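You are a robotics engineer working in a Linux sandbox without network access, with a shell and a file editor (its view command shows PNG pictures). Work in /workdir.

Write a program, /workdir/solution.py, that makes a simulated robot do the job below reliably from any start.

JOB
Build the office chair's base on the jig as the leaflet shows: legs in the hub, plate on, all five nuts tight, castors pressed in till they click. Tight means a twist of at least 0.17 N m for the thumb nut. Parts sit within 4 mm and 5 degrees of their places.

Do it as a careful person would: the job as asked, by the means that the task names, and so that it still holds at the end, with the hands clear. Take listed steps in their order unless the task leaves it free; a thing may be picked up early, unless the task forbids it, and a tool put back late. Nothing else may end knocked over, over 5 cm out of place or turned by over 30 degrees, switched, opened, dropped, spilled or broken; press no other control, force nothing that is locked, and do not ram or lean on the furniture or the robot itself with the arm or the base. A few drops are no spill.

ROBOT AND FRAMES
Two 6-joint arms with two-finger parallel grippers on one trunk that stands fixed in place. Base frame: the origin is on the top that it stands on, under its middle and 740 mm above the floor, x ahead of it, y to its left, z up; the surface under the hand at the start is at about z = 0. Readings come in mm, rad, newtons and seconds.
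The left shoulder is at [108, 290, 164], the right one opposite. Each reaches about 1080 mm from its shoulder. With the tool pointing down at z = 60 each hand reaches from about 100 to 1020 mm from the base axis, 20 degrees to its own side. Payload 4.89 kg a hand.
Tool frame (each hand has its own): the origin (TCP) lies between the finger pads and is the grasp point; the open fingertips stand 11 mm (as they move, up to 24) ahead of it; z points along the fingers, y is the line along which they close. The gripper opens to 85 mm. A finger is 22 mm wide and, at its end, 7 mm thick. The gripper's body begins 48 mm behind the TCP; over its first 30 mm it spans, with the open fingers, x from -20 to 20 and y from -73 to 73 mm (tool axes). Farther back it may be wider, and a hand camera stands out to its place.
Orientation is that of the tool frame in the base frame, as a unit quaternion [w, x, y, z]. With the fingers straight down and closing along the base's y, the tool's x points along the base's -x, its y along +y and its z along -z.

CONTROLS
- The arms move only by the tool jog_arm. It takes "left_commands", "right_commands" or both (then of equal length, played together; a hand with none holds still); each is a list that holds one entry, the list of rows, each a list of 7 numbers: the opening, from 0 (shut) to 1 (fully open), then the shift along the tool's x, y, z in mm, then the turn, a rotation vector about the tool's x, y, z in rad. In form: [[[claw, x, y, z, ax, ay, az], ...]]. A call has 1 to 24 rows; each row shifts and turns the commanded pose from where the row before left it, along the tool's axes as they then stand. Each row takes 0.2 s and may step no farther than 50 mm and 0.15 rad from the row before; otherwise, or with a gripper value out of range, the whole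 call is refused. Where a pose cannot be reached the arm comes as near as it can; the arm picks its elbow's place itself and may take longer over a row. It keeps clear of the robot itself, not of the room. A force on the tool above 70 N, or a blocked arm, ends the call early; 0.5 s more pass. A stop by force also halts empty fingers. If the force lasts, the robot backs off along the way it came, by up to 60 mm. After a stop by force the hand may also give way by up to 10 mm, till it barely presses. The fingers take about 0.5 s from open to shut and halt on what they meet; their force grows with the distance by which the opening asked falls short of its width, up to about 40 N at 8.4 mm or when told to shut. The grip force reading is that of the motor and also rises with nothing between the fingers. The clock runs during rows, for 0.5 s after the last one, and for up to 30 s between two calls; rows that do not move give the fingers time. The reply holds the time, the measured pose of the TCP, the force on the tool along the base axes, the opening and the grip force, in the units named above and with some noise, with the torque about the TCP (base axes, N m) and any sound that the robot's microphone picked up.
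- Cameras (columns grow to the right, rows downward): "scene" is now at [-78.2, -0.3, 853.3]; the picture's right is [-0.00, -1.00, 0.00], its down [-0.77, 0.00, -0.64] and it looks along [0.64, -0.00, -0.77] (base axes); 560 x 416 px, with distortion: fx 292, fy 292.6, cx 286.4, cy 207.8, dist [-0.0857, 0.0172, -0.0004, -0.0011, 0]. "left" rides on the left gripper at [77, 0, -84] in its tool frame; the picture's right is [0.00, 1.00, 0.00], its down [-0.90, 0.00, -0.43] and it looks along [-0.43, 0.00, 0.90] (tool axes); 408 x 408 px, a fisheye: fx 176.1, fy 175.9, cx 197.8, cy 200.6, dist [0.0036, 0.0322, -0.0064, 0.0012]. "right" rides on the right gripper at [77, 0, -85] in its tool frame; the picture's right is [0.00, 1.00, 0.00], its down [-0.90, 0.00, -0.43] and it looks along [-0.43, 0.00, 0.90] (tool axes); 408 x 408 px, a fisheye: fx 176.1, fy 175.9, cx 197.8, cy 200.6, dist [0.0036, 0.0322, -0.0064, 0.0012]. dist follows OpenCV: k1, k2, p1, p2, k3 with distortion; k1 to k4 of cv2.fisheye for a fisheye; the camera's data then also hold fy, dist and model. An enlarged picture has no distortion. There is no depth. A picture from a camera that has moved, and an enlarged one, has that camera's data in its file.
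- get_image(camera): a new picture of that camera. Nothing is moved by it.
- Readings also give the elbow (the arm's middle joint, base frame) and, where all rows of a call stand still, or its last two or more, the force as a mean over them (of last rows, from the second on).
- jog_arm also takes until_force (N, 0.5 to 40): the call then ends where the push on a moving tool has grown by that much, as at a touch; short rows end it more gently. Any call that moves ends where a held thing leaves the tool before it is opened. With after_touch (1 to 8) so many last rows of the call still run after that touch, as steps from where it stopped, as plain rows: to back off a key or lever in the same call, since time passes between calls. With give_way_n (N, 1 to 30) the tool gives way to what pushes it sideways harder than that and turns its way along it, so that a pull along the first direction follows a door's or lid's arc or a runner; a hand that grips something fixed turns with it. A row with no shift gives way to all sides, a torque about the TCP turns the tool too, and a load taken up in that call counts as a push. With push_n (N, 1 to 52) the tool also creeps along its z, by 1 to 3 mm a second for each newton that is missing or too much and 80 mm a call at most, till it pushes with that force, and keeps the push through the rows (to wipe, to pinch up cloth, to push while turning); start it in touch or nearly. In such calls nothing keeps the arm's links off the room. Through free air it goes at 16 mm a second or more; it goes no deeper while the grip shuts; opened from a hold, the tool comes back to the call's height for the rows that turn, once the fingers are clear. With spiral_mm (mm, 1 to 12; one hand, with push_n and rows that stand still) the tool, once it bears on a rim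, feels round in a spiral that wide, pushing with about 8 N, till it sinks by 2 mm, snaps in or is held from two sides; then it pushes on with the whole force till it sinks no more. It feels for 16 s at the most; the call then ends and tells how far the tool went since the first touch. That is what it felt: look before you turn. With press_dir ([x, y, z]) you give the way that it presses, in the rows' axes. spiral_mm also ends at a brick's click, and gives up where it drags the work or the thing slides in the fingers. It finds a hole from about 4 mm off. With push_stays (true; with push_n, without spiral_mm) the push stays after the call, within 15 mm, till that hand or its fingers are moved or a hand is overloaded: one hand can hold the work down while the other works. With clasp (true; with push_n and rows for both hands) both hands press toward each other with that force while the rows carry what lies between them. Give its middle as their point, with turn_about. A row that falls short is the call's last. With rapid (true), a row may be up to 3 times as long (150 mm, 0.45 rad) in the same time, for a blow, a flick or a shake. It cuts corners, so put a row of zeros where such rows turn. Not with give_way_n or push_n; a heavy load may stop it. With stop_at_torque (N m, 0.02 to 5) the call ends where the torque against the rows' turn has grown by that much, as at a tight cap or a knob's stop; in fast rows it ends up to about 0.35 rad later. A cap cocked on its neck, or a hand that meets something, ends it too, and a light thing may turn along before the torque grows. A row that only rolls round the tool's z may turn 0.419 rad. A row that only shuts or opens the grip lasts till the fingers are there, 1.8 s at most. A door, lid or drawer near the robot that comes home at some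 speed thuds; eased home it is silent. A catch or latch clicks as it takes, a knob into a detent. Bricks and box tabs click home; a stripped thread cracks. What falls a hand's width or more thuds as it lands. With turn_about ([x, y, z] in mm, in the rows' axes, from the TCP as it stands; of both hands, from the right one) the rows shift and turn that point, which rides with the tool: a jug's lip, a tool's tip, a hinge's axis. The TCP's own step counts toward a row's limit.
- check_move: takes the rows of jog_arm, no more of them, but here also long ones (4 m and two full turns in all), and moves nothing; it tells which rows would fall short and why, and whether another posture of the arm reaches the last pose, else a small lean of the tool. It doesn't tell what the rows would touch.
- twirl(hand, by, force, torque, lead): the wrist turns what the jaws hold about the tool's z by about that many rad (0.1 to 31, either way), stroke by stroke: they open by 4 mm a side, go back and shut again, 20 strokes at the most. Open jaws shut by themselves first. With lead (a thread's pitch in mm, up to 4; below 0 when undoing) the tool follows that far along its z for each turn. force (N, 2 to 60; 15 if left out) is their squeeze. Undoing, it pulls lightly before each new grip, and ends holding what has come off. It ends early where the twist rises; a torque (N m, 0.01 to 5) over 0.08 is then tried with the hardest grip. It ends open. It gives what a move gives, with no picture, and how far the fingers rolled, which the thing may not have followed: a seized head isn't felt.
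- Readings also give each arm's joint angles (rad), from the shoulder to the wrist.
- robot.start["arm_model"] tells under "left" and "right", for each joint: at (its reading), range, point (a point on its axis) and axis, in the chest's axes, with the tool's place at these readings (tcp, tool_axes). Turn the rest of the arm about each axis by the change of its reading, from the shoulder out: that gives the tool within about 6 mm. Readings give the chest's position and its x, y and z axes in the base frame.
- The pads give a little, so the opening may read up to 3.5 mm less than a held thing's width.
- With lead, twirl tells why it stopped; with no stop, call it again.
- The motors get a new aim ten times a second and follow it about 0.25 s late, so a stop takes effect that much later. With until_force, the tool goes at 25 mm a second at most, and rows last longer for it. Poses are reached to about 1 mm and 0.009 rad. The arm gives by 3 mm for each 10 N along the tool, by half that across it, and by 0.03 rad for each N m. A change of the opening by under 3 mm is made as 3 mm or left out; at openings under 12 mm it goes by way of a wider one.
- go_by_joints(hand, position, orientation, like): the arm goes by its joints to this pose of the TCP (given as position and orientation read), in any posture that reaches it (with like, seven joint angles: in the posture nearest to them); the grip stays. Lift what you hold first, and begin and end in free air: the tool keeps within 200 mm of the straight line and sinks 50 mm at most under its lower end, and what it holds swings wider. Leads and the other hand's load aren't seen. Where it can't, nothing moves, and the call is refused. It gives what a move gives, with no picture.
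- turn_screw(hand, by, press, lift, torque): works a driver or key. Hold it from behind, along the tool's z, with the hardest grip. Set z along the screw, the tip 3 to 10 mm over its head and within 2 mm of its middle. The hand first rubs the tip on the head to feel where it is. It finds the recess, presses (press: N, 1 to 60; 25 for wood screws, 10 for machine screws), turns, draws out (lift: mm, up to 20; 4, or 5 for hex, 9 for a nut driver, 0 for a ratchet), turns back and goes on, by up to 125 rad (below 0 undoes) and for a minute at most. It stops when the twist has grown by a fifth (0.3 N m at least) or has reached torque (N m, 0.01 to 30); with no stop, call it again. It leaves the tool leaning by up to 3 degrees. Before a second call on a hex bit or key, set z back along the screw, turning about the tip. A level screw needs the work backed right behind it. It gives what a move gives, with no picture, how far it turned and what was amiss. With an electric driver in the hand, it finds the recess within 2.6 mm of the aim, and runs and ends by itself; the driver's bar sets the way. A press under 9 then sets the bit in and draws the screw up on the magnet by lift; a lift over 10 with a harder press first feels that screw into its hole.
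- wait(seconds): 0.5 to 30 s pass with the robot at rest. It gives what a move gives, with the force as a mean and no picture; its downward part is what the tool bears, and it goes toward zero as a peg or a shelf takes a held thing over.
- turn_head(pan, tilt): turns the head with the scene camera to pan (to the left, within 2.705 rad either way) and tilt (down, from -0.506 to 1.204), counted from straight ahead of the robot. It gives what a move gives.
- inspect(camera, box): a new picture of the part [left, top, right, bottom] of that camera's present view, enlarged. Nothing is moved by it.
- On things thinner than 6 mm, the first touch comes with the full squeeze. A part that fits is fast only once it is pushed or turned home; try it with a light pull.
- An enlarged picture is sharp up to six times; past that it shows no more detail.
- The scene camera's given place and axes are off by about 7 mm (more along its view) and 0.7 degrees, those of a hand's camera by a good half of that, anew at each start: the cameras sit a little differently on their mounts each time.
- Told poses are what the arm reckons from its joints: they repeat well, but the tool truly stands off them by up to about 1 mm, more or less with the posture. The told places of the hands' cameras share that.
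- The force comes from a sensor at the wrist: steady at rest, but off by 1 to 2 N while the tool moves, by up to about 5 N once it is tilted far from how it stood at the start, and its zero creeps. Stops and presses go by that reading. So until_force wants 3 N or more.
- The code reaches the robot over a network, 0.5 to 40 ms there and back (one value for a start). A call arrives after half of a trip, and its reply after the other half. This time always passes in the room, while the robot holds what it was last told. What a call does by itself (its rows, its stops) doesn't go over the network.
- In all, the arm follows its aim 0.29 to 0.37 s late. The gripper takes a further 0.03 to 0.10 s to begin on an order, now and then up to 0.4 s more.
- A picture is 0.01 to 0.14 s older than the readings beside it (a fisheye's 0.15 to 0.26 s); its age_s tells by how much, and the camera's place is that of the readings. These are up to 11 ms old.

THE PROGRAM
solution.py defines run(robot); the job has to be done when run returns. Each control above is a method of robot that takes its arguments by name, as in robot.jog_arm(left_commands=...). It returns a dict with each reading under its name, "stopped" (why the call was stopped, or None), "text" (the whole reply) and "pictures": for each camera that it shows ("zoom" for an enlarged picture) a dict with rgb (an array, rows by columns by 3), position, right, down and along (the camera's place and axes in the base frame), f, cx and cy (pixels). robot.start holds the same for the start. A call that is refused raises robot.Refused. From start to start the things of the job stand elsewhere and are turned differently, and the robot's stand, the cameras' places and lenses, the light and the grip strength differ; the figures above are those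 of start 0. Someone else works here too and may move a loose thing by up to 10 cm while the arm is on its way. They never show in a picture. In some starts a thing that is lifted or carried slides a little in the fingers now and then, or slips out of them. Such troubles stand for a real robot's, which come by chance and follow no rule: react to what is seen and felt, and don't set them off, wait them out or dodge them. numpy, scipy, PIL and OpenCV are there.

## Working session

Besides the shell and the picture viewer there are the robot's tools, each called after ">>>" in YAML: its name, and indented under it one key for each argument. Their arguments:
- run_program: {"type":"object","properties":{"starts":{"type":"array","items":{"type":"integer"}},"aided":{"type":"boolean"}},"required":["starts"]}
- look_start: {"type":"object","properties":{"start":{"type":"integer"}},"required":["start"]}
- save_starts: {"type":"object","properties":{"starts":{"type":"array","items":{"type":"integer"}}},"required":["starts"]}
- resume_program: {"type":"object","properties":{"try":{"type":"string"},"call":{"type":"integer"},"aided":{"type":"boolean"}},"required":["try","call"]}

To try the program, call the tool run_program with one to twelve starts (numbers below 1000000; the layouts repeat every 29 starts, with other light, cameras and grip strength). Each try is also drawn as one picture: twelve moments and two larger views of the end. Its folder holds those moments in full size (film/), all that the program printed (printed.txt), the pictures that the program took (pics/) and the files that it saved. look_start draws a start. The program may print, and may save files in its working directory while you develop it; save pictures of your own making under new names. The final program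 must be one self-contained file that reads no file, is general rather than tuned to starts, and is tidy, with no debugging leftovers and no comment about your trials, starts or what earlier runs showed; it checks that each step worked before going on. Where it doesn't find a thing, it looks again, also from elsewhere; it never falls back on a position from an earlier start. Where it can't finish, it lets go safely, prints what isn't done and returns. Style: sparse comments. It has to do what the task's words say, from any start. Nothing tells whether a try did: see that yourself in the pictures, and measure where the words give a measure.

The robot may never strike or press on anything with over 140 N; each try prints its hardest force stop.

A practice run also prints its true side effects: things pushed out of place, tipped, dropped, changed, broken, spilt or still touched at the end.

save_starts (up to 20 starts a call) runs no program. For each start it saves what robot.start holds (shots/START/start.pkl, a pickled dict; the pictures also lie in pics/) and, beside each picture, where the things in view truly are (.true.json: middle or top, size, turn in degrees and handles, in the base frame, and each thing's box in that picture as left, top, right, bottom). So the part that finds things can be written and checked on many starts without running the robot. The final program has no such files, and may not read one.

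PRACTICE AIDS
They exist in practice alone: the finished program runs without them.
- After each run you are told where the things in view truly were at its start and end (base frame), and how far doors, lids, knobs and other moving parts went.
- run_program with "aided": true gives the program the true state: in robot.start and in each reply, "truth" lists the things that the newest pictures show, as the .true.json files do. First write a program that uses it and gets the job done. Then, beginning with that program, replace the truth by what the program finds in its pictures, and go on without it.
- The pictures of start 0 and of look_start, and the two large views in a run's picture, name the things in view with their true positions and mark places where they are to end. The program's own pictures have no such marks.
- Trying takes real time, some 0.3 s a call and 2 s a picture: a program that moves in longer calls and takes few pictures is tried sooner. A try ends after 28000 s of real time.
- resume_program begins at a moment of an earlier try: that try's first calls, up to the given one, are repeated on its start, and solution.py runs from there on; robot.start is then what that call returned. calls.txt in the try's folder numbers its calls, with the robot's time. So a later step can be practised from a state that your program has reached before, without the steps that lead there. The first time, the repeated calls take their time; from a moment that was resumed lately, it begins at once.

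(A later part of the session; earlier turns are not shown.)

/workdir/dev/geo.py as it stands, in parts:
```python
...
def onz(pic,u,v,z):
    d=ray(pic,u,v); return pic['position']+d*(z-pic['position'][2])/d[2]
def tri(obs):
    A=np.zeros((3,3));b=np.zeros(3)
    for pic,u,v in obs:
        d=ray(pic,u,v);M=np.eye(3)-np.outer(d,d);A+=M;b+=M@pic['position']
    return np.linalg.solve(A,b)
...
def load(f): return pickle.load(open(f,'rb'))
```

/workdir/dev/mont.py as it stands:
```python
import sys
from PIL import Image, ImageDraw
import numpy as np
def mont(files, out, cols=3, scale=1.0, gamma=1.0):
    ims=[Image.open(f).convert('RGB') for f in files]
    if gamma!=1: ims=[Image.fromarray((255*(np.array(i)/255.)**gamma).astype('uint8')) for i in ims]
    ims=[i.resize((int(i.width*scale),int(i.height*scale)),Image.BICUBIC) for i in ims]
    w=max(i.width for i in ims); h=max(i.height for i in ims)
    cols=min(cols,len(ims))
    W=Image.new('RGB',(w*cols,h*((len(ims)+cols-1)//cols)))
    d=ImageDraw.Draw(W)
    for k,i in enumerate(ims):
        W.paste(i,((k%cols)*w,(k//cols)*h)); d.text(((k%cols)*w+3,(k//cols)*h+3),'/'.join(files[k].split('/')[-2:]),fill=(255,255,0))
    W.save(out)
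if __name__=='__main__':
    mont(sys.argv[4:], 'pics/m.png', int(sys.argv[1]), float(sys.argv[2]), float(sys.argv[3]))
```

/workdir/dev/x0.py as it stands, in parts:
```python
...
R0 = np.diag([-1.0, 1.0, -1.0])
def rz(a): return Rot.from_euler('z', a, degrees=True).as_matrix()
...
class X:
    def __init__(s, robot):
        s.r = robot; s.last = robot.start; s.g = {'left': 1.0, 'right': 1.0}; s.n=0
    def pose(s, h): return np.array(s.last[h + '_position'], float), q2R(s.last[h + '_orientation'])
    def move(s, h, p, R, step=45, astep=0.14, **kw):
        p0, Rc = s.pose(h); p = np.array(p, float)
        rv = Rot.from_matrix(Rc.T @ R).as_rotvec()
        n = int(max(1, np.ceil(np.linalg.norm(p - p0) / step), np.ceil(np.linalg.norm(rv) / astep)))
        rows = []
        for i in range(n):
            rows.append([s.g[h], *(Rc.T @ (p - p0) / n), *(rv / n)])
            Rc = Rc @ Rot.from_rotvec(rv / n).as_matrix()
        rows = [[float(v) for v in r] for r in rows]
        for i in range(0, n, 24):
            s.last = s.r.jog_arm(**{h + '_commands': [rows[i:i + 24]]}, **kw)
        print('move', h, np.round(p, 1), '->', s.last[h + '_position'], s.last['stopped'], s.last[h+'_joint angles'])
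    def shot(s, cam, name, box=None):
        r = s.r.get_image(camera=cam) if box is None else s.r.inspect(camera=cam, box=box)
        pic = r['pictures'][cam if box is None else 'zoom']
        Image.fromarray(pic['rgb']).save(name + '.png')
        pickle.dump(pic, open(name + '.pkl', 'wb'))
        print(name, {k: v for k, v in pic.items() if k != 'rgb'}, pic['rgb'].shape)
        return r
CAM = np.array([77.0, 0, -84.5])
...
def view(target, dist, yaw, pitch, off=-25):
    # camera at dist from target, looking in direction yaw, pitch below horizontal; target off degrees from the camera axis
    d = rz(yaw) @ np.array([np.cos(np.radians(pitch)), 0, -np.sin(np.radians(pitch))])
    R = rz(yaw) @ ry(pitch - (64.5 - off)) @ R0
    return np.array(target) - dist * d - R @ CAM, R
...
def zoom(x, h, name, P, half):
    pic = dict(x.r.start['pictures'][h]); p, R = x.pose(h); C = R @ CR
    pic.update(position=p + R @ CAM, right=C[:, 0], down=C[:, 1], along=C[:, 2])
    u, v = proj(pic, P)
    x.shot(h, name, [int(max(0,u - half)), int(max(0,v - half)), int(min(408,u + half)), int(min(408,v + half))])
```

View /workdir/pics/m.png

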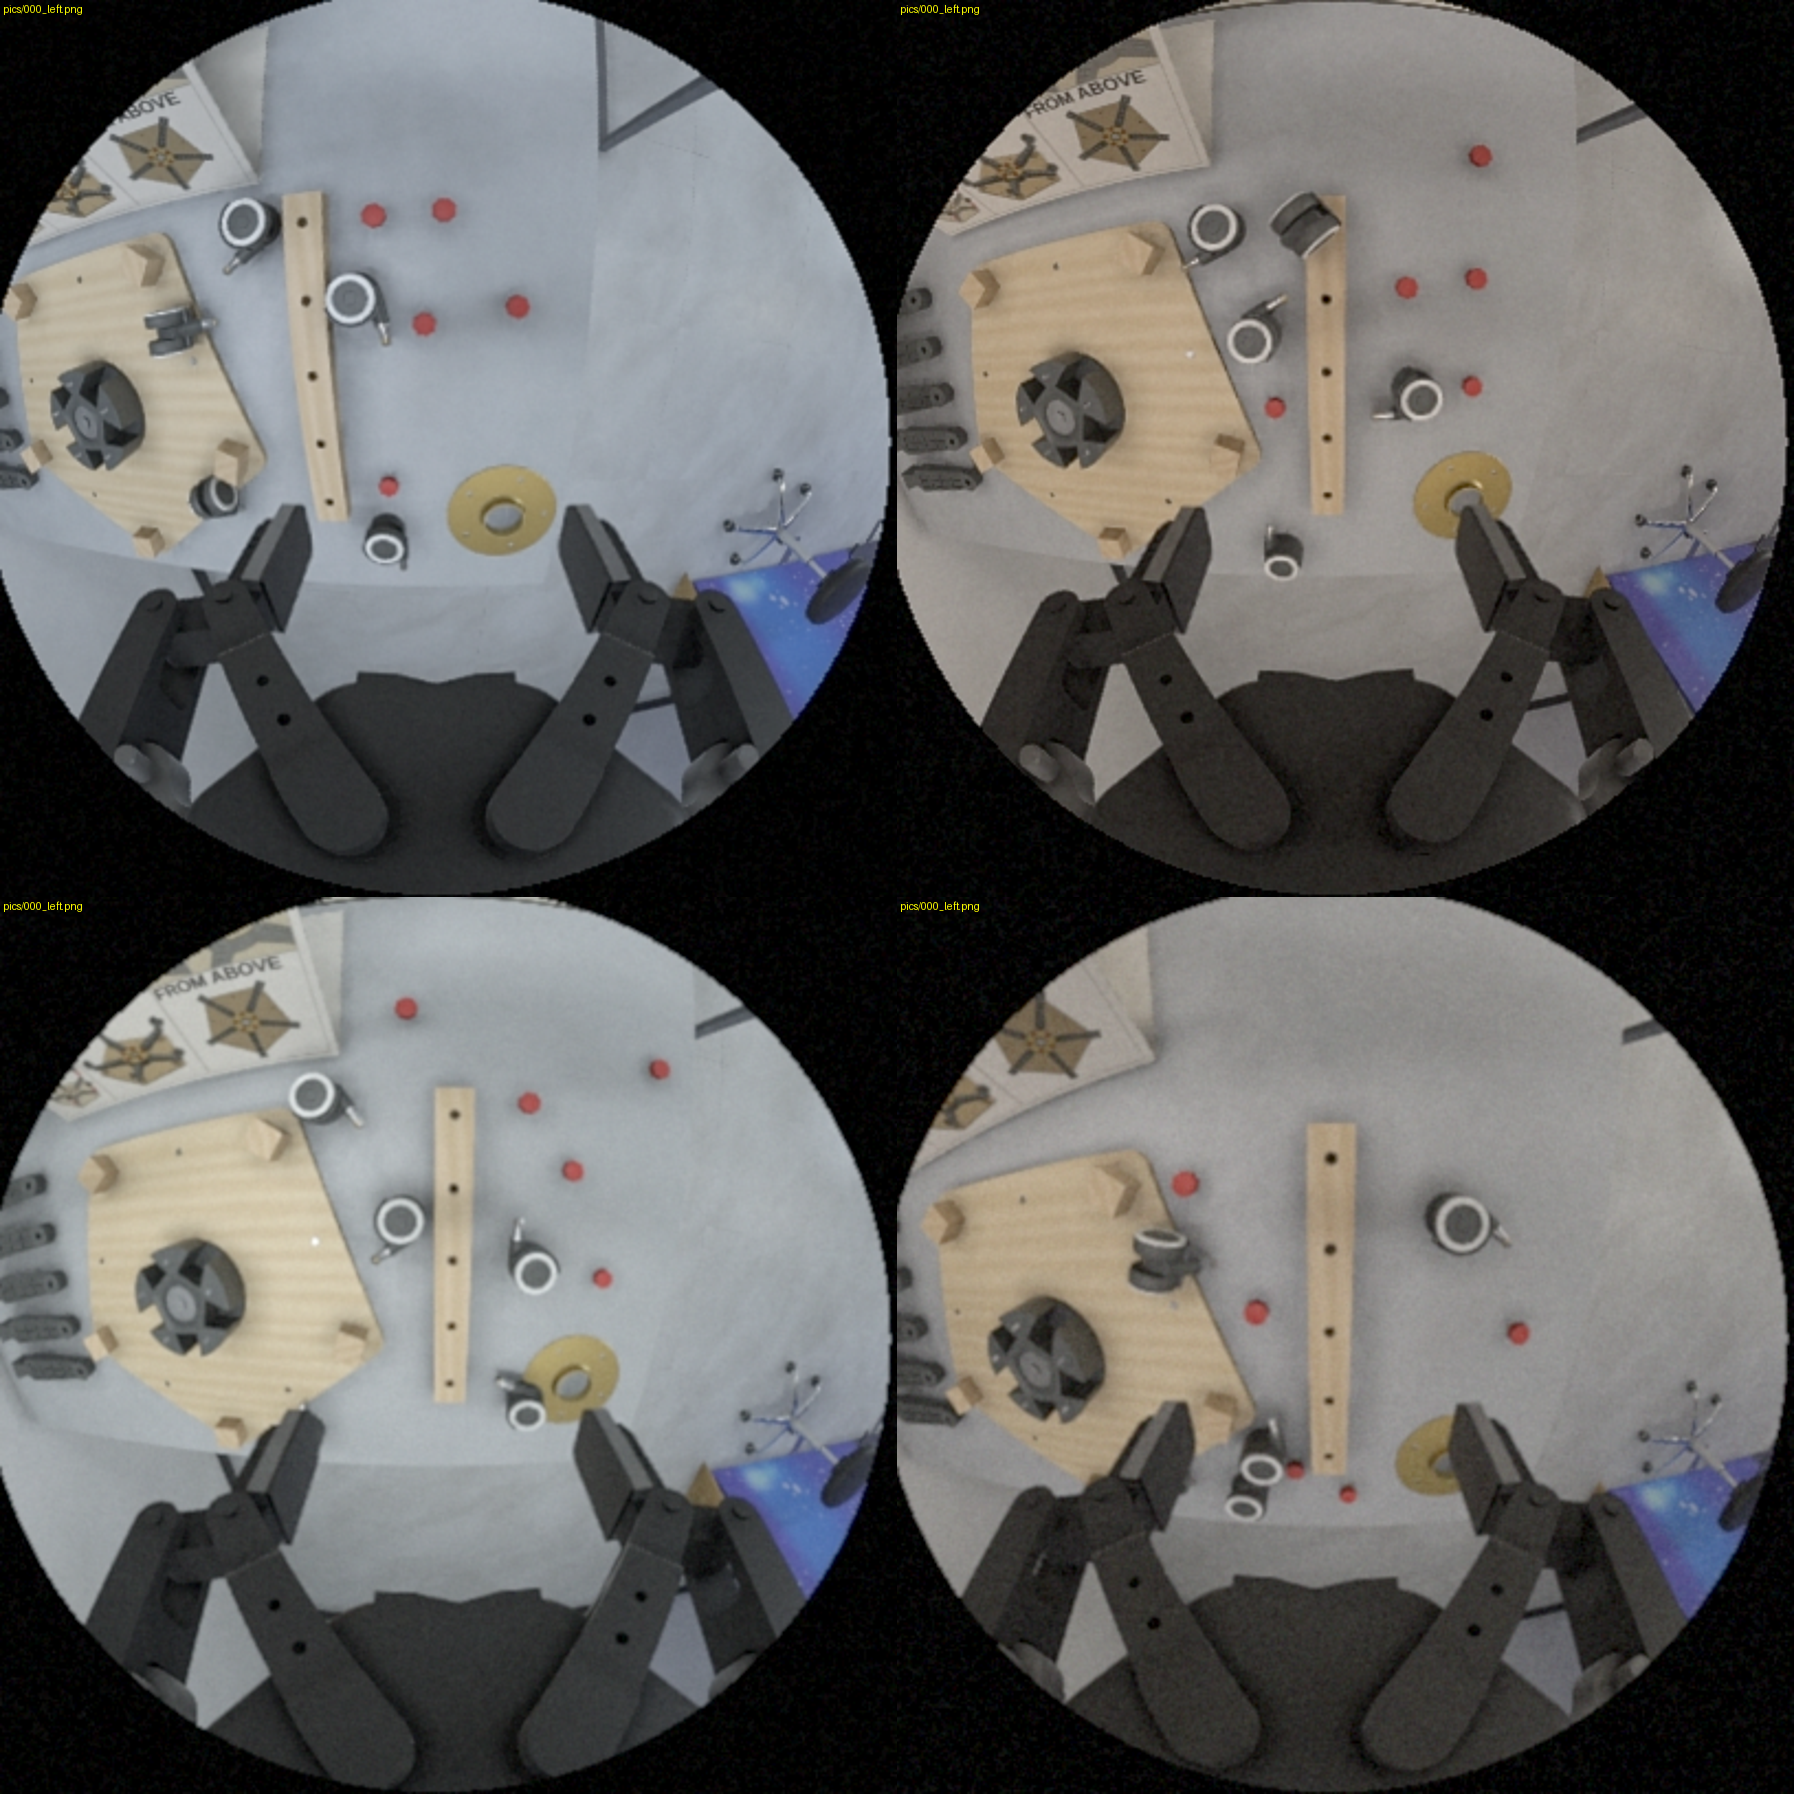

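```bash
cd /workdir; python3 - <<'E'
s=open('dev/x0.py').read()
s=s.replace("s.g = {'left': 1.0, 'right': 1.0}; s.n=0","s.g = {'left': 1.0, 'right': 1.0}; s.n=0; s.cmd={h:s.pose(h) for h in s.g}")
s=s.replace("p0, Rc = s.pose(h); p = np.array(p, float)","p0, Rc = s.cmd[h]; p = np.array(p, float)")
s=s.replace("""        print('move', h, np.round(p, 1), '->', s.last[h + '_position'], s.last['stopped'], s.last[h+'_joint angles'])""",
"""            if s.last['stopped']: break
        s.cmd[h] = s.pose(h) if s.last['stopped'] else (p, R)
        pm, Rm = s.pose(h)
        print('move', h, np.round(p, 1), 'err', np.round(pm - p, 1), np.round(Rot.from_matrix(Rm @ R.T).as_rotvec() * 1000), s.last['stopped'], s.last[h+'_joint angles'], s.last[h+'_ft_force'], s.last[h+'_ft_torque'], s.last[h+'_gripper_width'])""")
s=s.replace("        print(name, {k: v for k, v in pic.items() if k != 'rgb'}, pic['rgb'].shape)\n","")
s=s.replace("pickle.dump(pic, open","pic['hand']=cam; pic['tcp']=s.pose(cam) if cam!='scene' else None; pickle.dump(pic, open")
open('dev/x0.py','w').write(s)
E
cat dev/x0.py > solution.py; cat >> solution.py <<'E'
def run(robot):
    x = X(robot)
    H=[670,24,60]
    x.move('left', [600, 400, 350], R0)
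    for i,(yaw,pitch,d,off) in enumerate([(0,90,200,-15),(-70,90,200,-15),(-140,90,200,-15),(-70,55,260,-10),(0,60,260,-10),(60,90,200,-15),(120,90,200,-15)]):
        x.move('left', *view(H,d,yaw,pitch,off)); zoom(x,'left',f'hubL{i}',H,75*200/d)
    x.move('left', [600, 300, 350], R0)
    p,R=x.cmd['left']
    for k in range(6):
        p=p+[0.3,0.0,0]; x.move('left',p,R)
    for k in range(6):
        p=p+[-0.3,0.3,0.3]; x.move('left',p,R)
    for k in range(3):
        x.move('left',p,R)
    for k in range(4):
        R=rz(0.2)@R; x.move('left',p,R)
    for n,C in enumerate(([565,220,27],[789,224,27])):
        x.move('left', *view(C,230,0,90,-15)); zoom(x,'left',f'c{n}_top',C,50)
        x.move('left', *view(C,260,-80,45,-10)); zoom(x,'left',f'c{n}_side',C,45)
        x.move('left', *view(C,260,-20,55,-10)); zoom(x,'left',f'c{n}_side2',C,45)
    x.move('left', [600, 400, 350], rz(-90)@R0)
    x.move('left', *view([300,24,150],450,-100,40,-5)); zoom(x,'left','leafside',[300,24,150],110)
    x.move('left', *view([300,24,150],450,-130,50,-5)); zoom(x,'left','leafside2',[300,24,150],110)
    x.move('left', [600, 400, 350], rz(-60)@R0)
    x.shot('scene','scene')
    for i,(yaw,pitch,d,off) in enumerate([(0,90,200,-15),(70,90,200,-15),(140,90,200,-15),(70,55,260,-10),(0,60,260,-10),(-60,90,200,-15),(-120,90,200,-15)]):
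        x.move('right', *view(H,d,yaw,pitch,off)); zoom(x,'right',f'hubR{i}',H,75*200/d)
    x.move('right', [600, -280, 300], R0)
    L=[630,-356,17]
    for i,(yaw,pitch,d,off) in enumerate([(0,90,220,-25),(0,45,280,-10),(-60,70,250,-10),(90,90,220,-25)]):
        x.move('right', *view(L,d,yaw,pitch,off)); zoom(x,'right',f'leg{i}',L,90*220/d)
E
```

```text
(no output)
```

>>> run_program:
  starts: [10]

```text
start 10: the program ran to its end; ended at 99 s after 77 calls; force stops 0; side effects: none; picture: runs/006_start10/film.png
truly, at the start (base frame, mm): base leg middle [790.0, -356.0, 17.0], turned 90.0 degrees; base leg middle [710.0, -356.0, 17.0], turned 90.0 degrees; base leg middle [630.0, -356.0, 17.0], turned 90.0 degrees; base leg middle [550.0, -356.0, 17.0], turned 90.0 degrees; base leg middle [470.0, -356.0, 17.0], turned 90.0 degrees; clamp plate middle [826.0, 599.0, 9.0], turned 143.0 degrees; twin-wheel castor middle [863.0, 446.0, 24.0], turned -90.0 degrees; thumb nut middle [463.0, 518.0, 11.0], turned -89.0 degrees; twin-wheel castor middle [565.0, 220.0, 27.0], turned -91.0 degrees; thumb nut middle [560.0, 594.0, 11.0], turned 162.0 degrees; twin-wheel castor middle [789.0, 224.0, 27.0], turned -157.0 degrees; thumb nut middle [580.0, 498.0, 11.0], turned 171.0 degrees; twin-wheel castor middle [565.0, 433.0, 24.0], turned -78.0 degrees; thumb nut middle [467.0, 449.0, 11.0], turned 103.0 degrees; twin-wheel castor middle [472.0, 311.0, 24.0], turned -147.0 degrees; thumb nut middle [774.0, 454.0, 11.0], turned -70.0 degrees
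truly, at the end (base frame, mm): base leg middle [790.0, -356.0, 17.0], turned 90.0 degrees; base leg middle [710.0, -356.0, 17.0], turned 90.0 degrees; base leg middle [630.0, -356.0, 17.0], turned 90.0 degrees; base leg middle [550.0, -356.0, 17.0], turned 90.0 degrees; base leg middle [470.0, -356.0, 17.0], turned 90.0 degrees; clamp plate middle [826.0, 599.0, 9.0], turned 143.0 degrees; twin-wheel castor middle [863.0, 446.0, 24.0], turned -90.0 degrees; thumb nut middle [463.0, 518.0, 11.0], turned -89.0 degrees; twin-wheel castor middle [565.0, 220.0, 27.0], turned -91.0 degrees; thumb nut middle [560.0, 594.0, 11.0], turned 162.0 degrees; twin-wheel castor middle [789.0, 224.0, 27.0], turned -157.0 degrees; thumb nut middle [580.0, 498.0, 11.0], turned 171.0 degrees; twin-wheel castor middle [565.0, 433.0, 24.0], turned -78.0 degrees; thumb nut middle [467.0, 449.0, 11.0], turned 103.0 degrees; twin-wheel castor middle [472.0, 311.0, 24.0], turned -147.0 degrees; thumb nut middle [774.0, 454.0, 11.0], turned -70.0 degrees
72, 0.0, 1.489, 1.564, 1.567, -1.789] [-0.2, 0.3, 0.1] [-0.01, 0.01, 0.0] 85.2
move left [341.  256.5 403.6] err [-0.4  1.4  0.3] [ 1. -5. -1.] None [-0.309, -0.499, 0.0, 1.805, 1.056, 1.119, -2.114] [-0.4, 0.7, 0.7] [-0.04, -0.04, 0.02] 85.2
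move left [421.1 168.4 440.8] err [0.1 0.8 0.1] [-2.  2. -1.] None [0.127, -0.101, 0.0, 1.41, 1.119, 1.285, -2.169] [-0.8, 0.9, 0.5] [-0.13, -0.11, 0.03] 85.2
move left [600. 400. 350.] err [0.1 0.6 0.1] [-5.  3. -4.] None [-0.216, 0.077, 0.0, 1.482, 1.555, 1.567, -1.269] [-0.3, 0.2, 0.1] [-0.03, -0.04, 0.01] 85.2
move right [730.3  24.  162.9] err [ 0.5 -1.3  0.3] [-4.  1.  0.] None [0.394, 0.927, 0.0, 0.648, 1.403, 1.504, 0.389] [0.1, -0.6, 0.5] [0.06, 0.02, -0.03] 85.2
move right [690.6  80.7 162.9] err [-0.5 -1.  -0.4] [-5.  2. -1.] None [0.539, 0.934, 0.0, 0.642, 1.429, 1.689, -0.674] [0.5, -0.4, 0.7] [0.07, 0.08, 0.0] 85.2
move right [623.8  62.8 162.9] err [ 0.2 -1.2 -0.5] [-3. -3.  3.] None [0.583, 0.625, 0.0, 1.243, 1.92, 1.749, -1.868] [0.2, 0.4, 0.7] [-0.03, 0.06, 0.01] 85.2
move right [653.5 -21.4 219. ] err [-0.1  0.  -0. ] [-4.  1.  3.] None [0.312, 0.41, 0.0, 1.491, 2.112, 1.307, -0.885] [-0.5, 1.2, -0.4] [-0.19, -0.08, -0.03] 85.2
move right [635.7  24.  222.6] err [-0.1 -0.4 -0.5] [-4.  0.  1.] None [0.513, 0.469, 0.0, 1.381, 2.072, 1.698, 0.497] [0.0, 0.3, -1.0] [-0.02, -0.04, 0.01] 85.2
move right [700.2 -28.2 162.9] err [ 0.5 -0.4 -0.5] [ 0. -1.  2.] None [0.311, 0.656, 0.0, 1.164, 1.778, 1.391, 1.351] [0.1, 0.8, -0.3] [-0.12, 0.03, 0.03] 85.2
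move right [639.8 -28.2 162.9] err [-0.  -0.3 -0.1] [2. 1. 3.] None [0.36, 0.461, 0.0, 1.527, 2.129, 1.452, 2.461] [0.2, 0.8, -0.8] [-0.12, 0.04, 0.03] 85.2
move right [ 600. -280.  300.] err [ 0.6 -0.2  0.2] [4. 0. 4.] None [0.009, 0.122, 0.0, 1.559, 1.682, 1.566, 0.005] [-0.1, 0.7, 0.1] [-0.13, 0.01, 0.0] 85.2
move right [ 706.3 -356.   151.8] err [ 0.5 -0.5 -0.1] [-4. -1.  4.] None [-0.108, 0.433, 0.0, 1.545, 1.969, 1.574, -0.112] [0.3, -0.3, 0.3] [0.02, 0.06, 0.0] 85.2
move right [ 540.6 -356.   179.4] err [ 0.3 -0.2 -0.2] [-3. -3.  3.] None [-0.199, -0.122, 0.0, 2.368, 2.756, 1.473, -0.178] [-1.2, 1.0, -0.6] [-0.13, -0.17, -0.03] 85.2
move right [ 628.9 -354.2  173.7] err [ 0.6 -0.1 -0.2] [ 2. -3.  1.] None [-0.094, 0.225, 0.0, 1.789, 2.063, 1.632, 0.951] [0.1, 0.1, 0.7] [0.0, 0.03, 0.03] 85.2
move right [ 630.  -279.7  151.8] err [ 0.9 -0.4  0.1] [2. 1. 3.] None [0.014, 0.295, 0.0, 1.744, 2.035, 1.578, -1.559] [0.2, -0.9, -0.2] [0.13, 0.05, -0.01] 85.2
```

```bash
cd /workdir; r=runs/006_start10; grep move $r/printed.txt | cut -c1-150 | head -40; python3 dev/mont.py 4 1.15 0.6 $r/{c0_top,c0_side,c0_side2,leafside,c1_top,c1_side,c1_side2,leafside2,leg0,leg1,leg2,leg3}.png
```

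```text
move left [600. 400. 350.] err [-0.3 -0.6  0.3] [2. 0. 0.] None [-0.211, 0.073, 0.0, 1.485, 1.56, 1.573, -0.211] [-0.1, 0.0, 0.1] [-0.01, 0.02, 0.01] 
move left [730.3  24.  162.9] err [ 0.3 -0.3  0.8] [ 2. -3.  2.] None [0.342, 0.84, 0.0, 0.806, 1.475, 1.511, 0.339] [0.2, 0.0, 1.0] [-0.01, 0.01, -0.
move left [690.6 -32.7 162.9] err [0.8 0.2 0.6] [-2.  2. -2.] None [0.487, 0.829, 0.0, 0.834, 1.524, 1.689, -0.728] [0.1, 0.0, -0.4] [-0.01, 0.05, 0.0
move left [623.8 -14.8 162.9] err [0.7 0.3 0.5] [-3.  1. -1.] None [0.525, 0.55, 0.0, 1.363, 1.977, 1.74, -1.923] [-0.7, 0.2, -0.3] [-0.02, -0.11, -0.
move left [653.5  69.4 219. ] err [ 0.7 -0.2  0.6] [ 1.  4. -2.] None [0.237, 0.358, 0.0, 1.559, 2.108, 1.288, -0.96] [-0.6, 0.3, -0.3] [-0.05, -0.07,
move left [635.7  24.  222.6] err [0.7 0.1 1.2] [-2. -2.  2.] None [0.447, 0.4, 0.0, 1.484, 2.114, 1.679, 0.436] [-0.5, -0.2, -0.9] [0.04, -0.08, 0.0]
move left [700.2  76.2 162.9] err [ 0.1 -0.2  0.6] [-3. -5. -2.] None [0.248, 0.599, 0.0, 1.253, 1.806, 1.395, 1.288] [-0.6, 0.6, 0.7] [-0.07, -0.08, 
move left [639.8  76.2 162.9] err [ 0.7 -0.4  0.8] [-4. -2. -1.] None [0.288, 0.407, 0.0, 1.602, 2.145, 1.442, 2.391] [0.2, 0.5, 0.0] [-0.04, 0.03, -0
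move left [600. 300. 350.] err [0.2 0.3 0.7] [-2.  0.  2.] None [-0.028, 0.105, 0.0, 1.45, 1.557, 1.569, -0.026] [-0.2, -0.2, -0.3] [0.04, -0.02, -0.0
move left [600.3 300.  350. ] err [-0.1  0.1  0.5] [-2.  0.  2.] None [-0.026, 0.106, 0.0, 1.45, 1.555, 1.569, -0.024] [-0.1, -0.2, -0.2] [0.04, -0.02
move left [600.6 300.  350. ] err [0.6 0.  0.5] [-2.  0.  4.] None [-0.026, 0.108, 0.0, 1.447, 1.555, 1.569, -0.024] [-0.1, -0.2, -0.4] [0.03, -0.01, 
move left [600.9 300.  350. ] err [0.3 0.  0.6] [-2.  0.  4.] None [-0.026, 0.108, 0.0, 1.447, 1.555, 1.569, -0.024] [-0.2, -0.3, -0.5] [0.05, -0.01, 
move left [601.2 300.  350. ] err [0.  0.  0.5] [-2.  0.  4.] None [-0.026, 0.108, 0.0, 1.447, 1.555, 1.569, -0.024] [-0.1, -0.3, -0.6] [0.04, 0.0, -0
move left [601.5 300.  350. ] err [ 0.4 -0.1  0.2] [-2.  0.  4.] None [-0.026, 0.11, 0.0, 1.445, 1.555, 1.569, -0.024] [-0.3, -0.3, -0.5] [0.06, -0.04
move left [601.8 300.  350. ] err [ 0.  -0.2  0.3] [-2.  0.  4.] None [-0.026, 0.11, 0.0, 1.445, 1.555, 1.569, -0.024] [-0.6, 0.0, -0.6] [0.0, -0.08, 
move left [601.5 300.3 350.3] err [ 0.3 -0.5  0. ] [-2.  0.  4.] None [-0.026, 0.11, 0.0, 1.445, 1.555, 1.569, -0.024] [-0.4, -0.1, -0.4] [0.01, -0.04
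move left [601.2 300.6 350.6] err [0.6 0.6 0.7] [-2.  0.  4.] None [-0.028, 0.11, 0.0, 1.443, 1.553, 1.569, -0.026] [-0.5, 0.3, -0.5] [-0.03, -0.06, -
move left [600.9 300.9 350.9] err [ 1.  -0.   0.1] [-2.  0.  4.] None [-0.028, 0.11, 0.0, 1.445, 1.553, 1.569, -0.026] [-0.5, 0.3, -0.3] [-0.02, -0.07
move left [600.6 301.2 351.2] err [0.3 0.4 0.4] [-2.  0.  4.] None [-0.03, 0.106, 0.0, 1.445, 1.552, 1.569, -0.026] [-0.4, 0.0, -0.3] [0.01, -0.04, -0
move left [600.3 301.5 351.5] err [ 0.8 -0.1 -0. ] [-2.  0.  4.] None [-0.03, 0.108, 0.0, 1.445, 1.552, 1.569, -0.026] [-0.6, 0.1, -0.2] [-0.01, -0.07
move left [600.  301.8 351.8] err [ 1.  -0.4 -0.2] [-2.  0.  4.] None [-0.03, 0.106, 0.0, 1.445, 1.552, 1.569, -0.026] [-0.5, 0.0, -0.3] [0.01, -0.07,
move left [600.  301.8 351.8] err [ 1.1 -0.4 -0.2] [-2.  0.  4.] None [-0.03, 0.106, 0.0, 1.445, 1.552, 1.569, -0.026] [-0.4, 0.2, -0.1] [-0.03, -0.05
move left [600.  301.8 351.8] err [ 1.1 -0.4 -0.2] [-2.  0.  4.] None [-0.03, 0.106, 0.0, 1.445, 1.552, 1.569, -0.026] [-0.6, 0.3, -0.3] [-0.03, -0.08
move left [600.  301.8 351.8] err [ 1.1 -0.4 -0.2] [-2.  0.  4.] None [-0.03, 0.106, 0.0, 1.445, 1.552, 1.569, -0.026] [-0.5, 0.2, -0.3] [-0.02, -0.07
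move left [600.  301.8 351.8] err [ 1.1 -0.4 -0.2] [-2. -0.  1.] None [-0.03, 0.106, 0.0, 1.445, 1.552, 1.569, -0.026] [-0.5, 0.1, -0.1] [0.0, -0.06, 
move left [600.  301.8 351.8] err [ 1.1 -0.4 -0.2] [-2. -0. -3.] None [-0.03, 0.106, 0.0, 1.445, 1.552, 1.569, -0.026] [-0.5, 0.2, -0.1] [-0.02, -0.06
move left [600.  301.8 351.8] err [ 0.1  0.6 -0.3] [-2. -0.  2.] None [-0.031, 0.105, 0.0, 1.449, 1.553, 1.569, -0.019] [-0.5, 0.2, -0.2] [-0.02, -0.0
move left [600.  301.8 351.8] err [ 0.   0.5 -0.3] [-2. -0. -2.] None [-0.031, 0.105, 0.0, 1.449, 1.553, 1.569, -0.019] [-0.4, 0.1, -0.2] [-0.01, -0.0
move left [625.3 220.  159.9] err [ 0.8 -0.2  0.7] [0. 1. 0.] None [0.106, 0.394, 0.0, 1.539, 1.752, 1.552, 0.106] [0.0, 0.0, 1.0] [-0.02, 0.0, 0.0] 8
move left [551.9 294.1 175.2] err [ 0.5 -0.4 -0.1] [-3. -3. -1.] None [-0.271, 0.031, 0.0, 2.07, 2.051, 1.054, -1.682] [-1.0, 0.6, 0.1] [-0.02, -0.11,
move left [519.6 236.5 186. ] err [ 1.2 -0.4  0.4] [-2. -2. -0.] None [0.058, -0.084, 0.0, 2.208, 2.452, 1.475, -0.276] [-0.4, 0.0, -0.9] [0.02, -0.08
move left [849.3 224.  159.9] err [-11.6   0.1  14.2] [ -1. -13. -10.] stopped in row 8 (left hand): the arm was blocked (upper arm on something outsi
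move left [775.9 298.1 175.2] err [-0.   0.4  0.1] [-3. -6. -0.] None [-0.188, 0.534, 0.0, 1.412, 1.943, 1.052, -1.588] [-1.1, 0.7, 0.0] [-0.08, -0.13
move left [743.6 240.5 186. ] err [-0.3  0.2 -0. ] [-6. -2. -1.] None [0.026, 0.398, 0.0, 1.63, 2.354, 1.459, -0.305] [-0.4, -0.2, -1.4] [0.05, -0.08,
move left [600. 400. 350.] err [-0.3  0.7  0. ] [-3. -3. -1.] None [-0.216, 0.072, 0.0, 1.489, 1.564, 1.567, -1.789] [-0.2, 0.3, 0.1] [-0.01, 0.01, 0.
move left [341.  256.5 403.6] err [-0.4  1.4  0.3] [ 1. -5. -1.] None [-0.309, -0.499, 0.0, 1.805, 1.056, 1.119, -2.114] [-0.4, 0.7, 0.7] [-0.04, -0.0
move left [421.1 168.4 440.8] err [0.1 0.8 0.1] [-2.  2. -1.] None [0.127, -0.101, 0.0, 1.41, 1.119, 1.285, -2.169] [-0.8, 0.9, 0.5] [-0.13, -0.11, 0.
move left [600. 400. 350.] err [0.1 0.6 0.1] [-5.  3. -4.] None [-0.216, 0.077, 0.0, 1.482, 1.555, 1.567, -1.269] [-0.3, 0.2, 0.1] [-0.03, -0.04, 0.01
move right [730.3  24.  162.9] err [ 0.5 -1.3  0.3] [-4.  1.  0.] None [0.394, 0.927, 0.0, 0.648, 1.403, 1.504, 0.389] [0.1, -0.6, 0.5] [0.06, 0.02, -
move right [690.6  80.7 162.9] err [-0.5 -1.  -0.4] [-5.  2. -1.] None [0.539, 0.934, 0.0, 0.642, 1.429, 1.689, -0.674] [0.5, -0.4, 0.7] [0.07, 0.08, 
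```

View /workdir/pics/m.png

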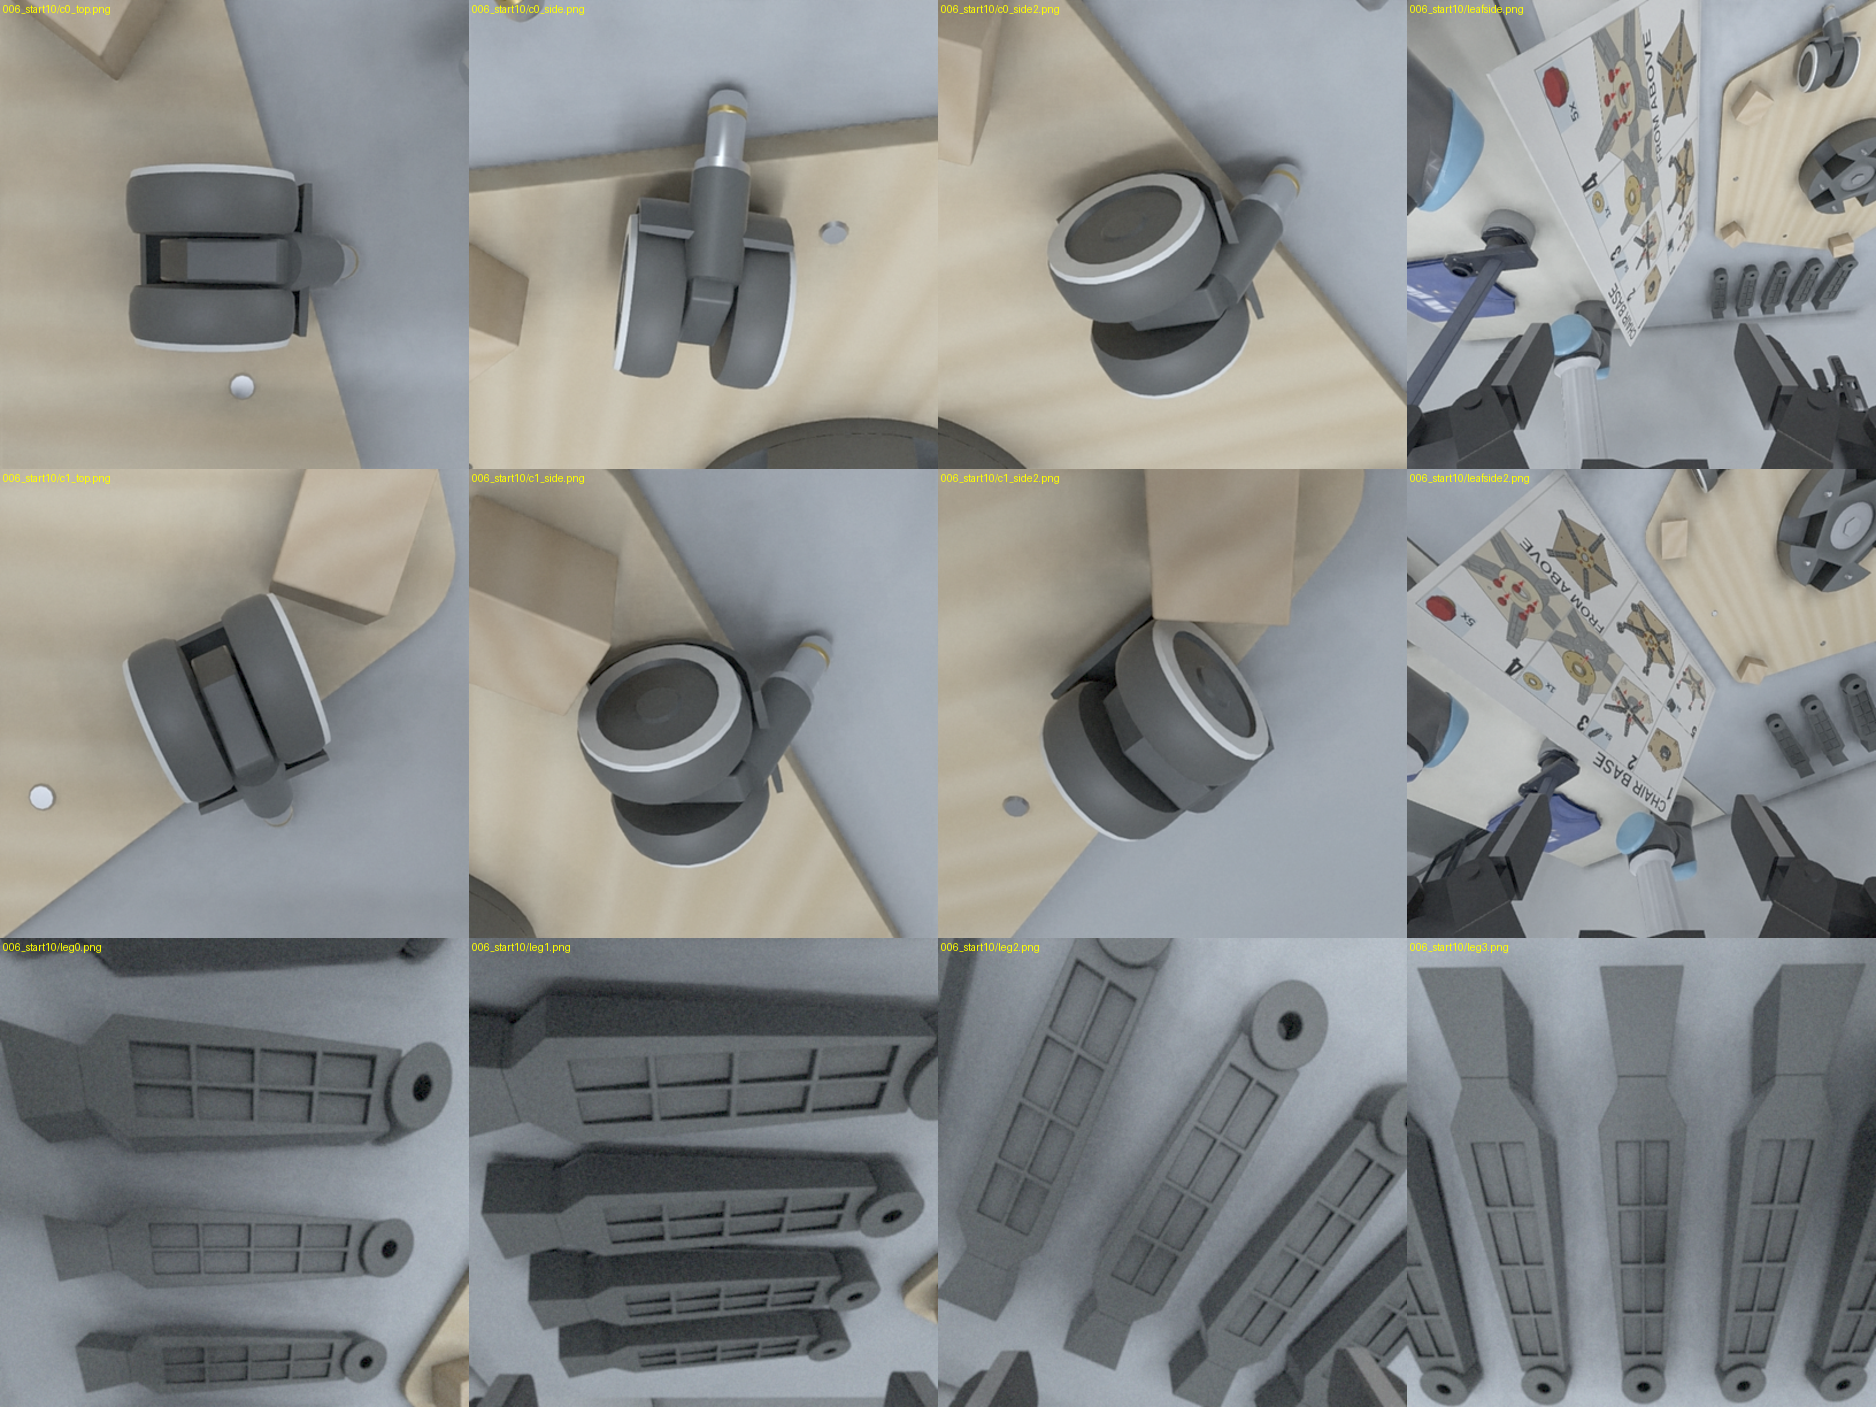

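```bash
cd /workdir; r=runs/006_start10; grep blocked $r/printed.txt; python3 dev/mont.py 3 1.5 0.7 $r/{leafside,leafside2,scene,hubL0,hubL3,hubR0}.png
```

```text
move left [849.3 224.  159.9] err [-11.6   0.1  14.2] [ -1. -13. -10.] stopped in row 8 (left hand): the arm was blocked (upper arm on something outside); the commanded pose is now the measured one [0.075, 0.93, 0.0, 0.613, 1.372, 1.557, 0.065] [-0.1, 0.1, 0.1] [-0.03, 0.0, -0.02] 85.2
```

View /workdir/pics/m.png

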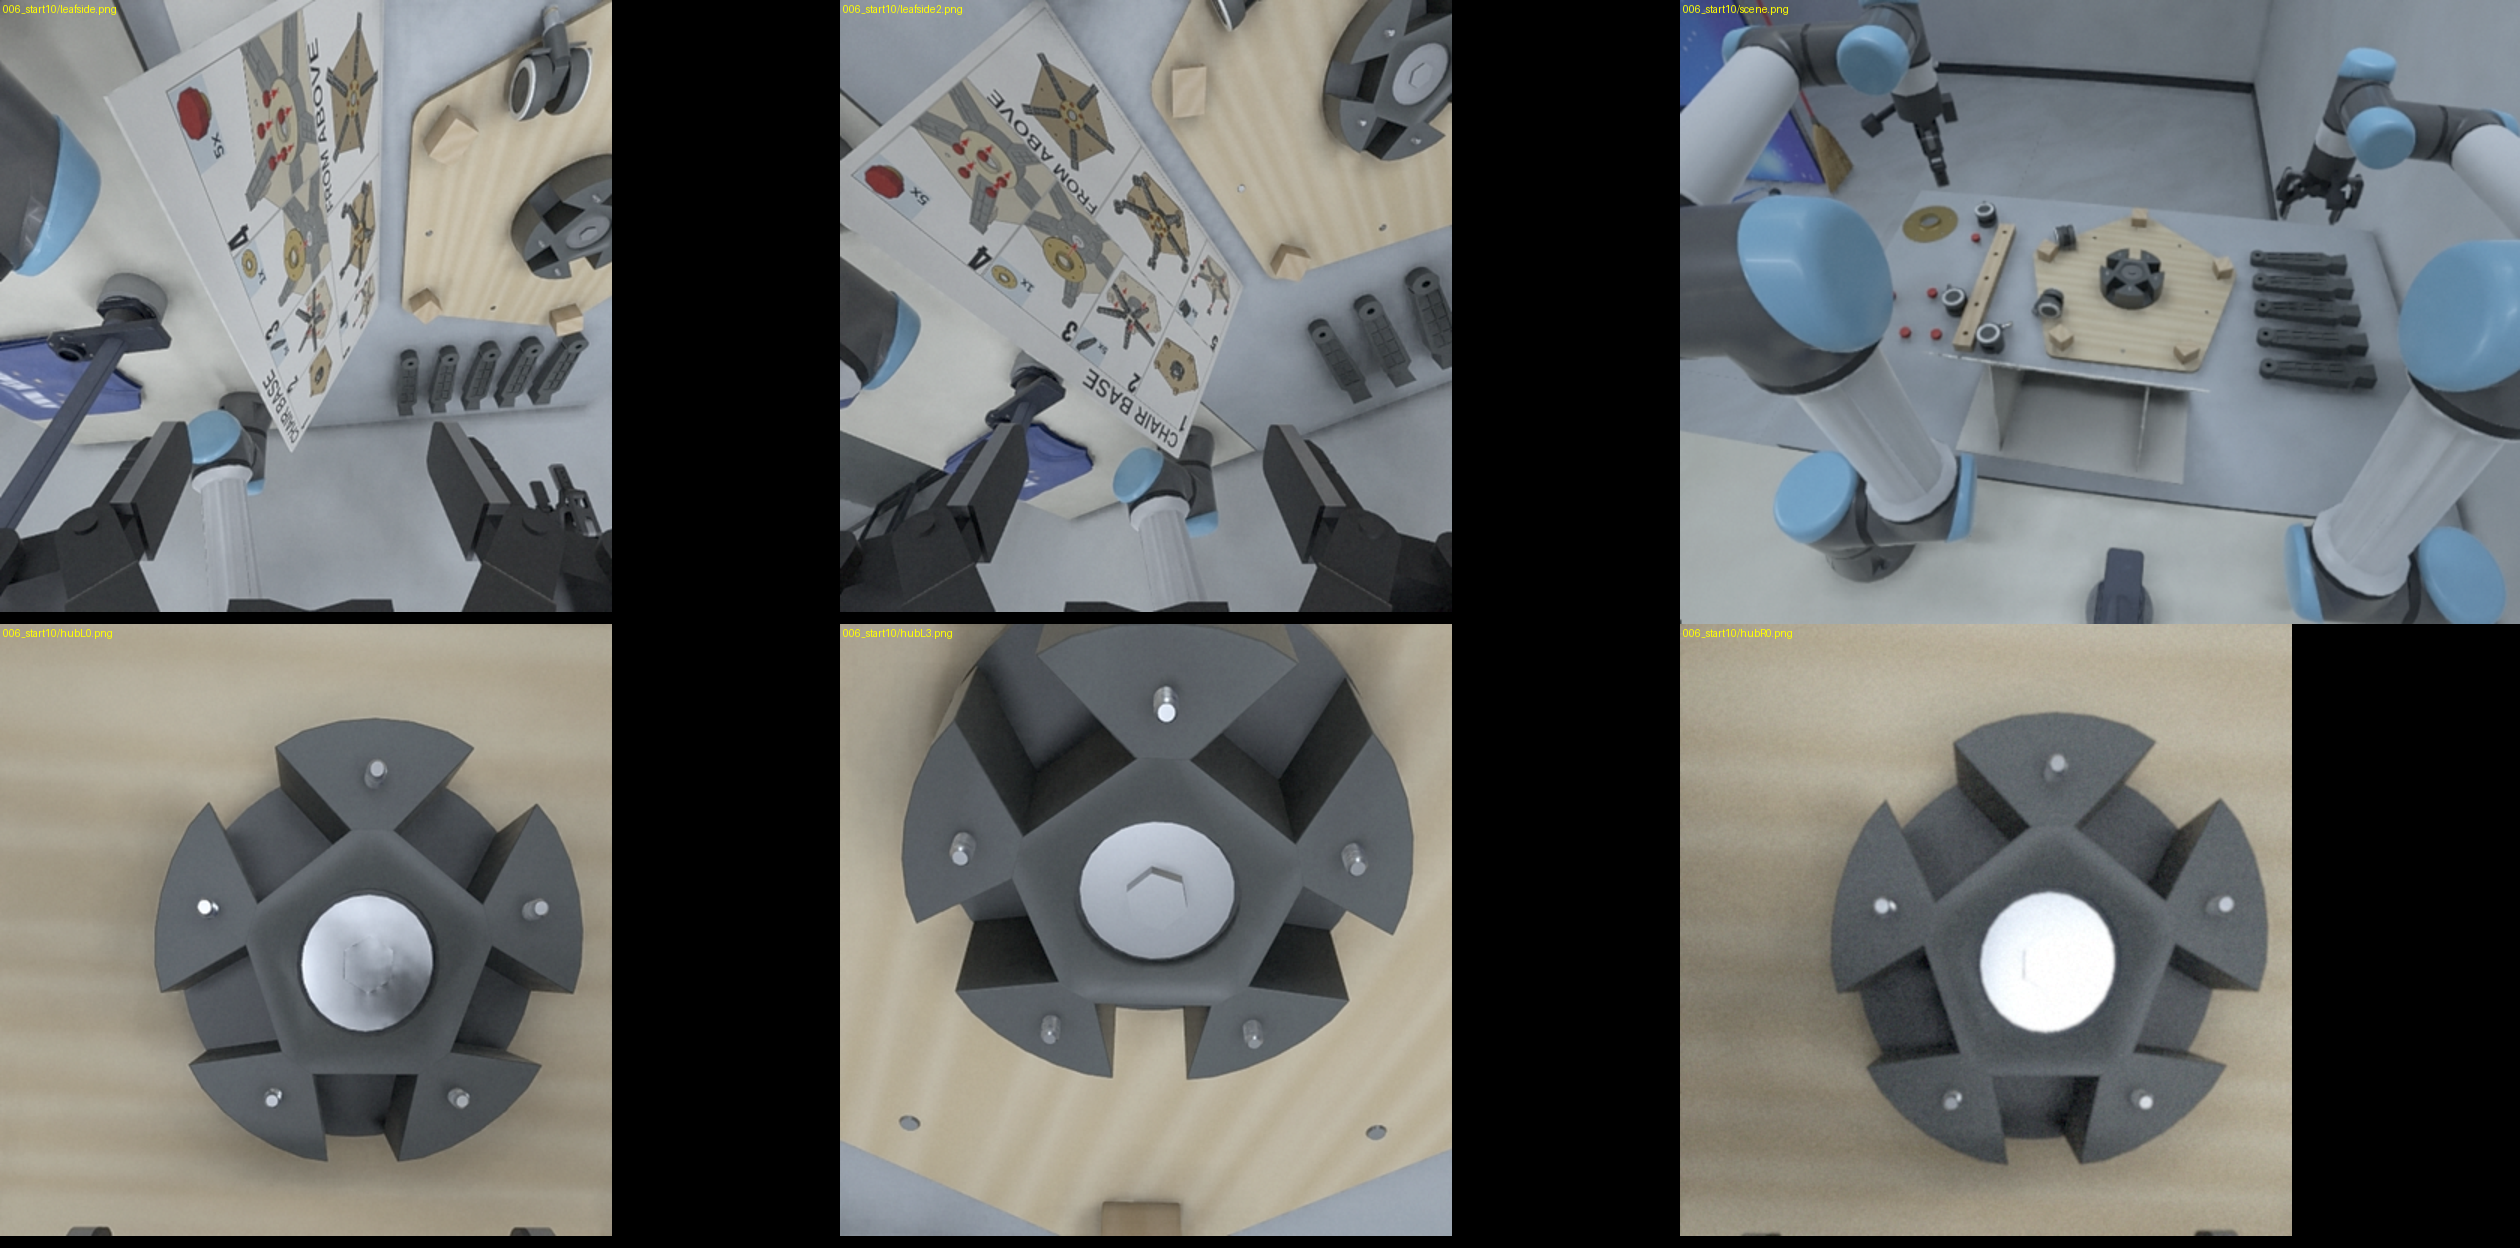

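```bash
cd /workdir/dev; python3 -c "
from geo import *
r='../runs/006_start10/'
a,b,s=[load(r+n+'.pkl') for n in('leafside','leafside2','scene')]
k=1/1.5
print('top right',tri([(a,293*k,450*k),(b,340*k,457*k),(s,530*k,391*k)]))
print('top left',tri([(a,108*k,96*k),(s,250*k,353*k)]))
print('bot right',tri([(a,380*k,315*k),(b,403*k,287*k)]))
print('bot left',onz(b,205*k,0,0),onz(b,205*k,0,15))
print('base',onz(s,277*k,447*k,0),onz(s,503*k,483*k,0),onz(s,508*k,402*k,0))
h0,h3=load(r+'hubL0.pkl'),load(r+'hubL3.pkl')
print('stud180',tri([(h0,377*k,144*k),(h3,120*k,232*k)]),tri([(h0,377*k,144*k),(h3,516*k,241*k)]))
print('stud108',tri([(h0,541*k,284*k),(h3,326*k,88*k)]))
print('corner',tri([(h0,537*k,180*k),(h3,196*k,32*k)]),tri([(h0,574*k,369*k),(h3,458*k,37*k)]))
print('centre',tri([(h0,367*k,339*k),(h3,317*k,266*k)]))
c=load(r+'c0_side.pkl');c2=load(r+'c0_top.pkl');k=1/1.15
print('screw',tri([(c,(833-469)*k,232*k),(c2,242*k,386*k)]))
"

```

```text
top right [260.39941717 -90.2511021  263.60982137]
top left [270.46364685 321.68274072 266.79894256]
bot right [408.21191001 -74.32269137  44.4352056 ]
bot left [416.69214592 317.53647516   0.        ] [418.78202642 315.37607312  15.        ]
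base [235.78999182 336.08218658   0.        ] [220.14057604 -85.90236431   0.        ] [383.50549888 -90.52605017   0.        ]
stud180 [609.45880423  43.16287849  69.4889436 ] [657.14464023  70.22732936 139.34404346]
stud108 [648.49153936  96.75631973  69.1102762 ]
corner [616.34098417  95.37077827  60.43198867] [675.23522833 115.18526233  59.14790743]
centre [665.62312927  43.43586291  54.7641882 ]
screw [606.60715138 220.96068854  13.19553349]
```

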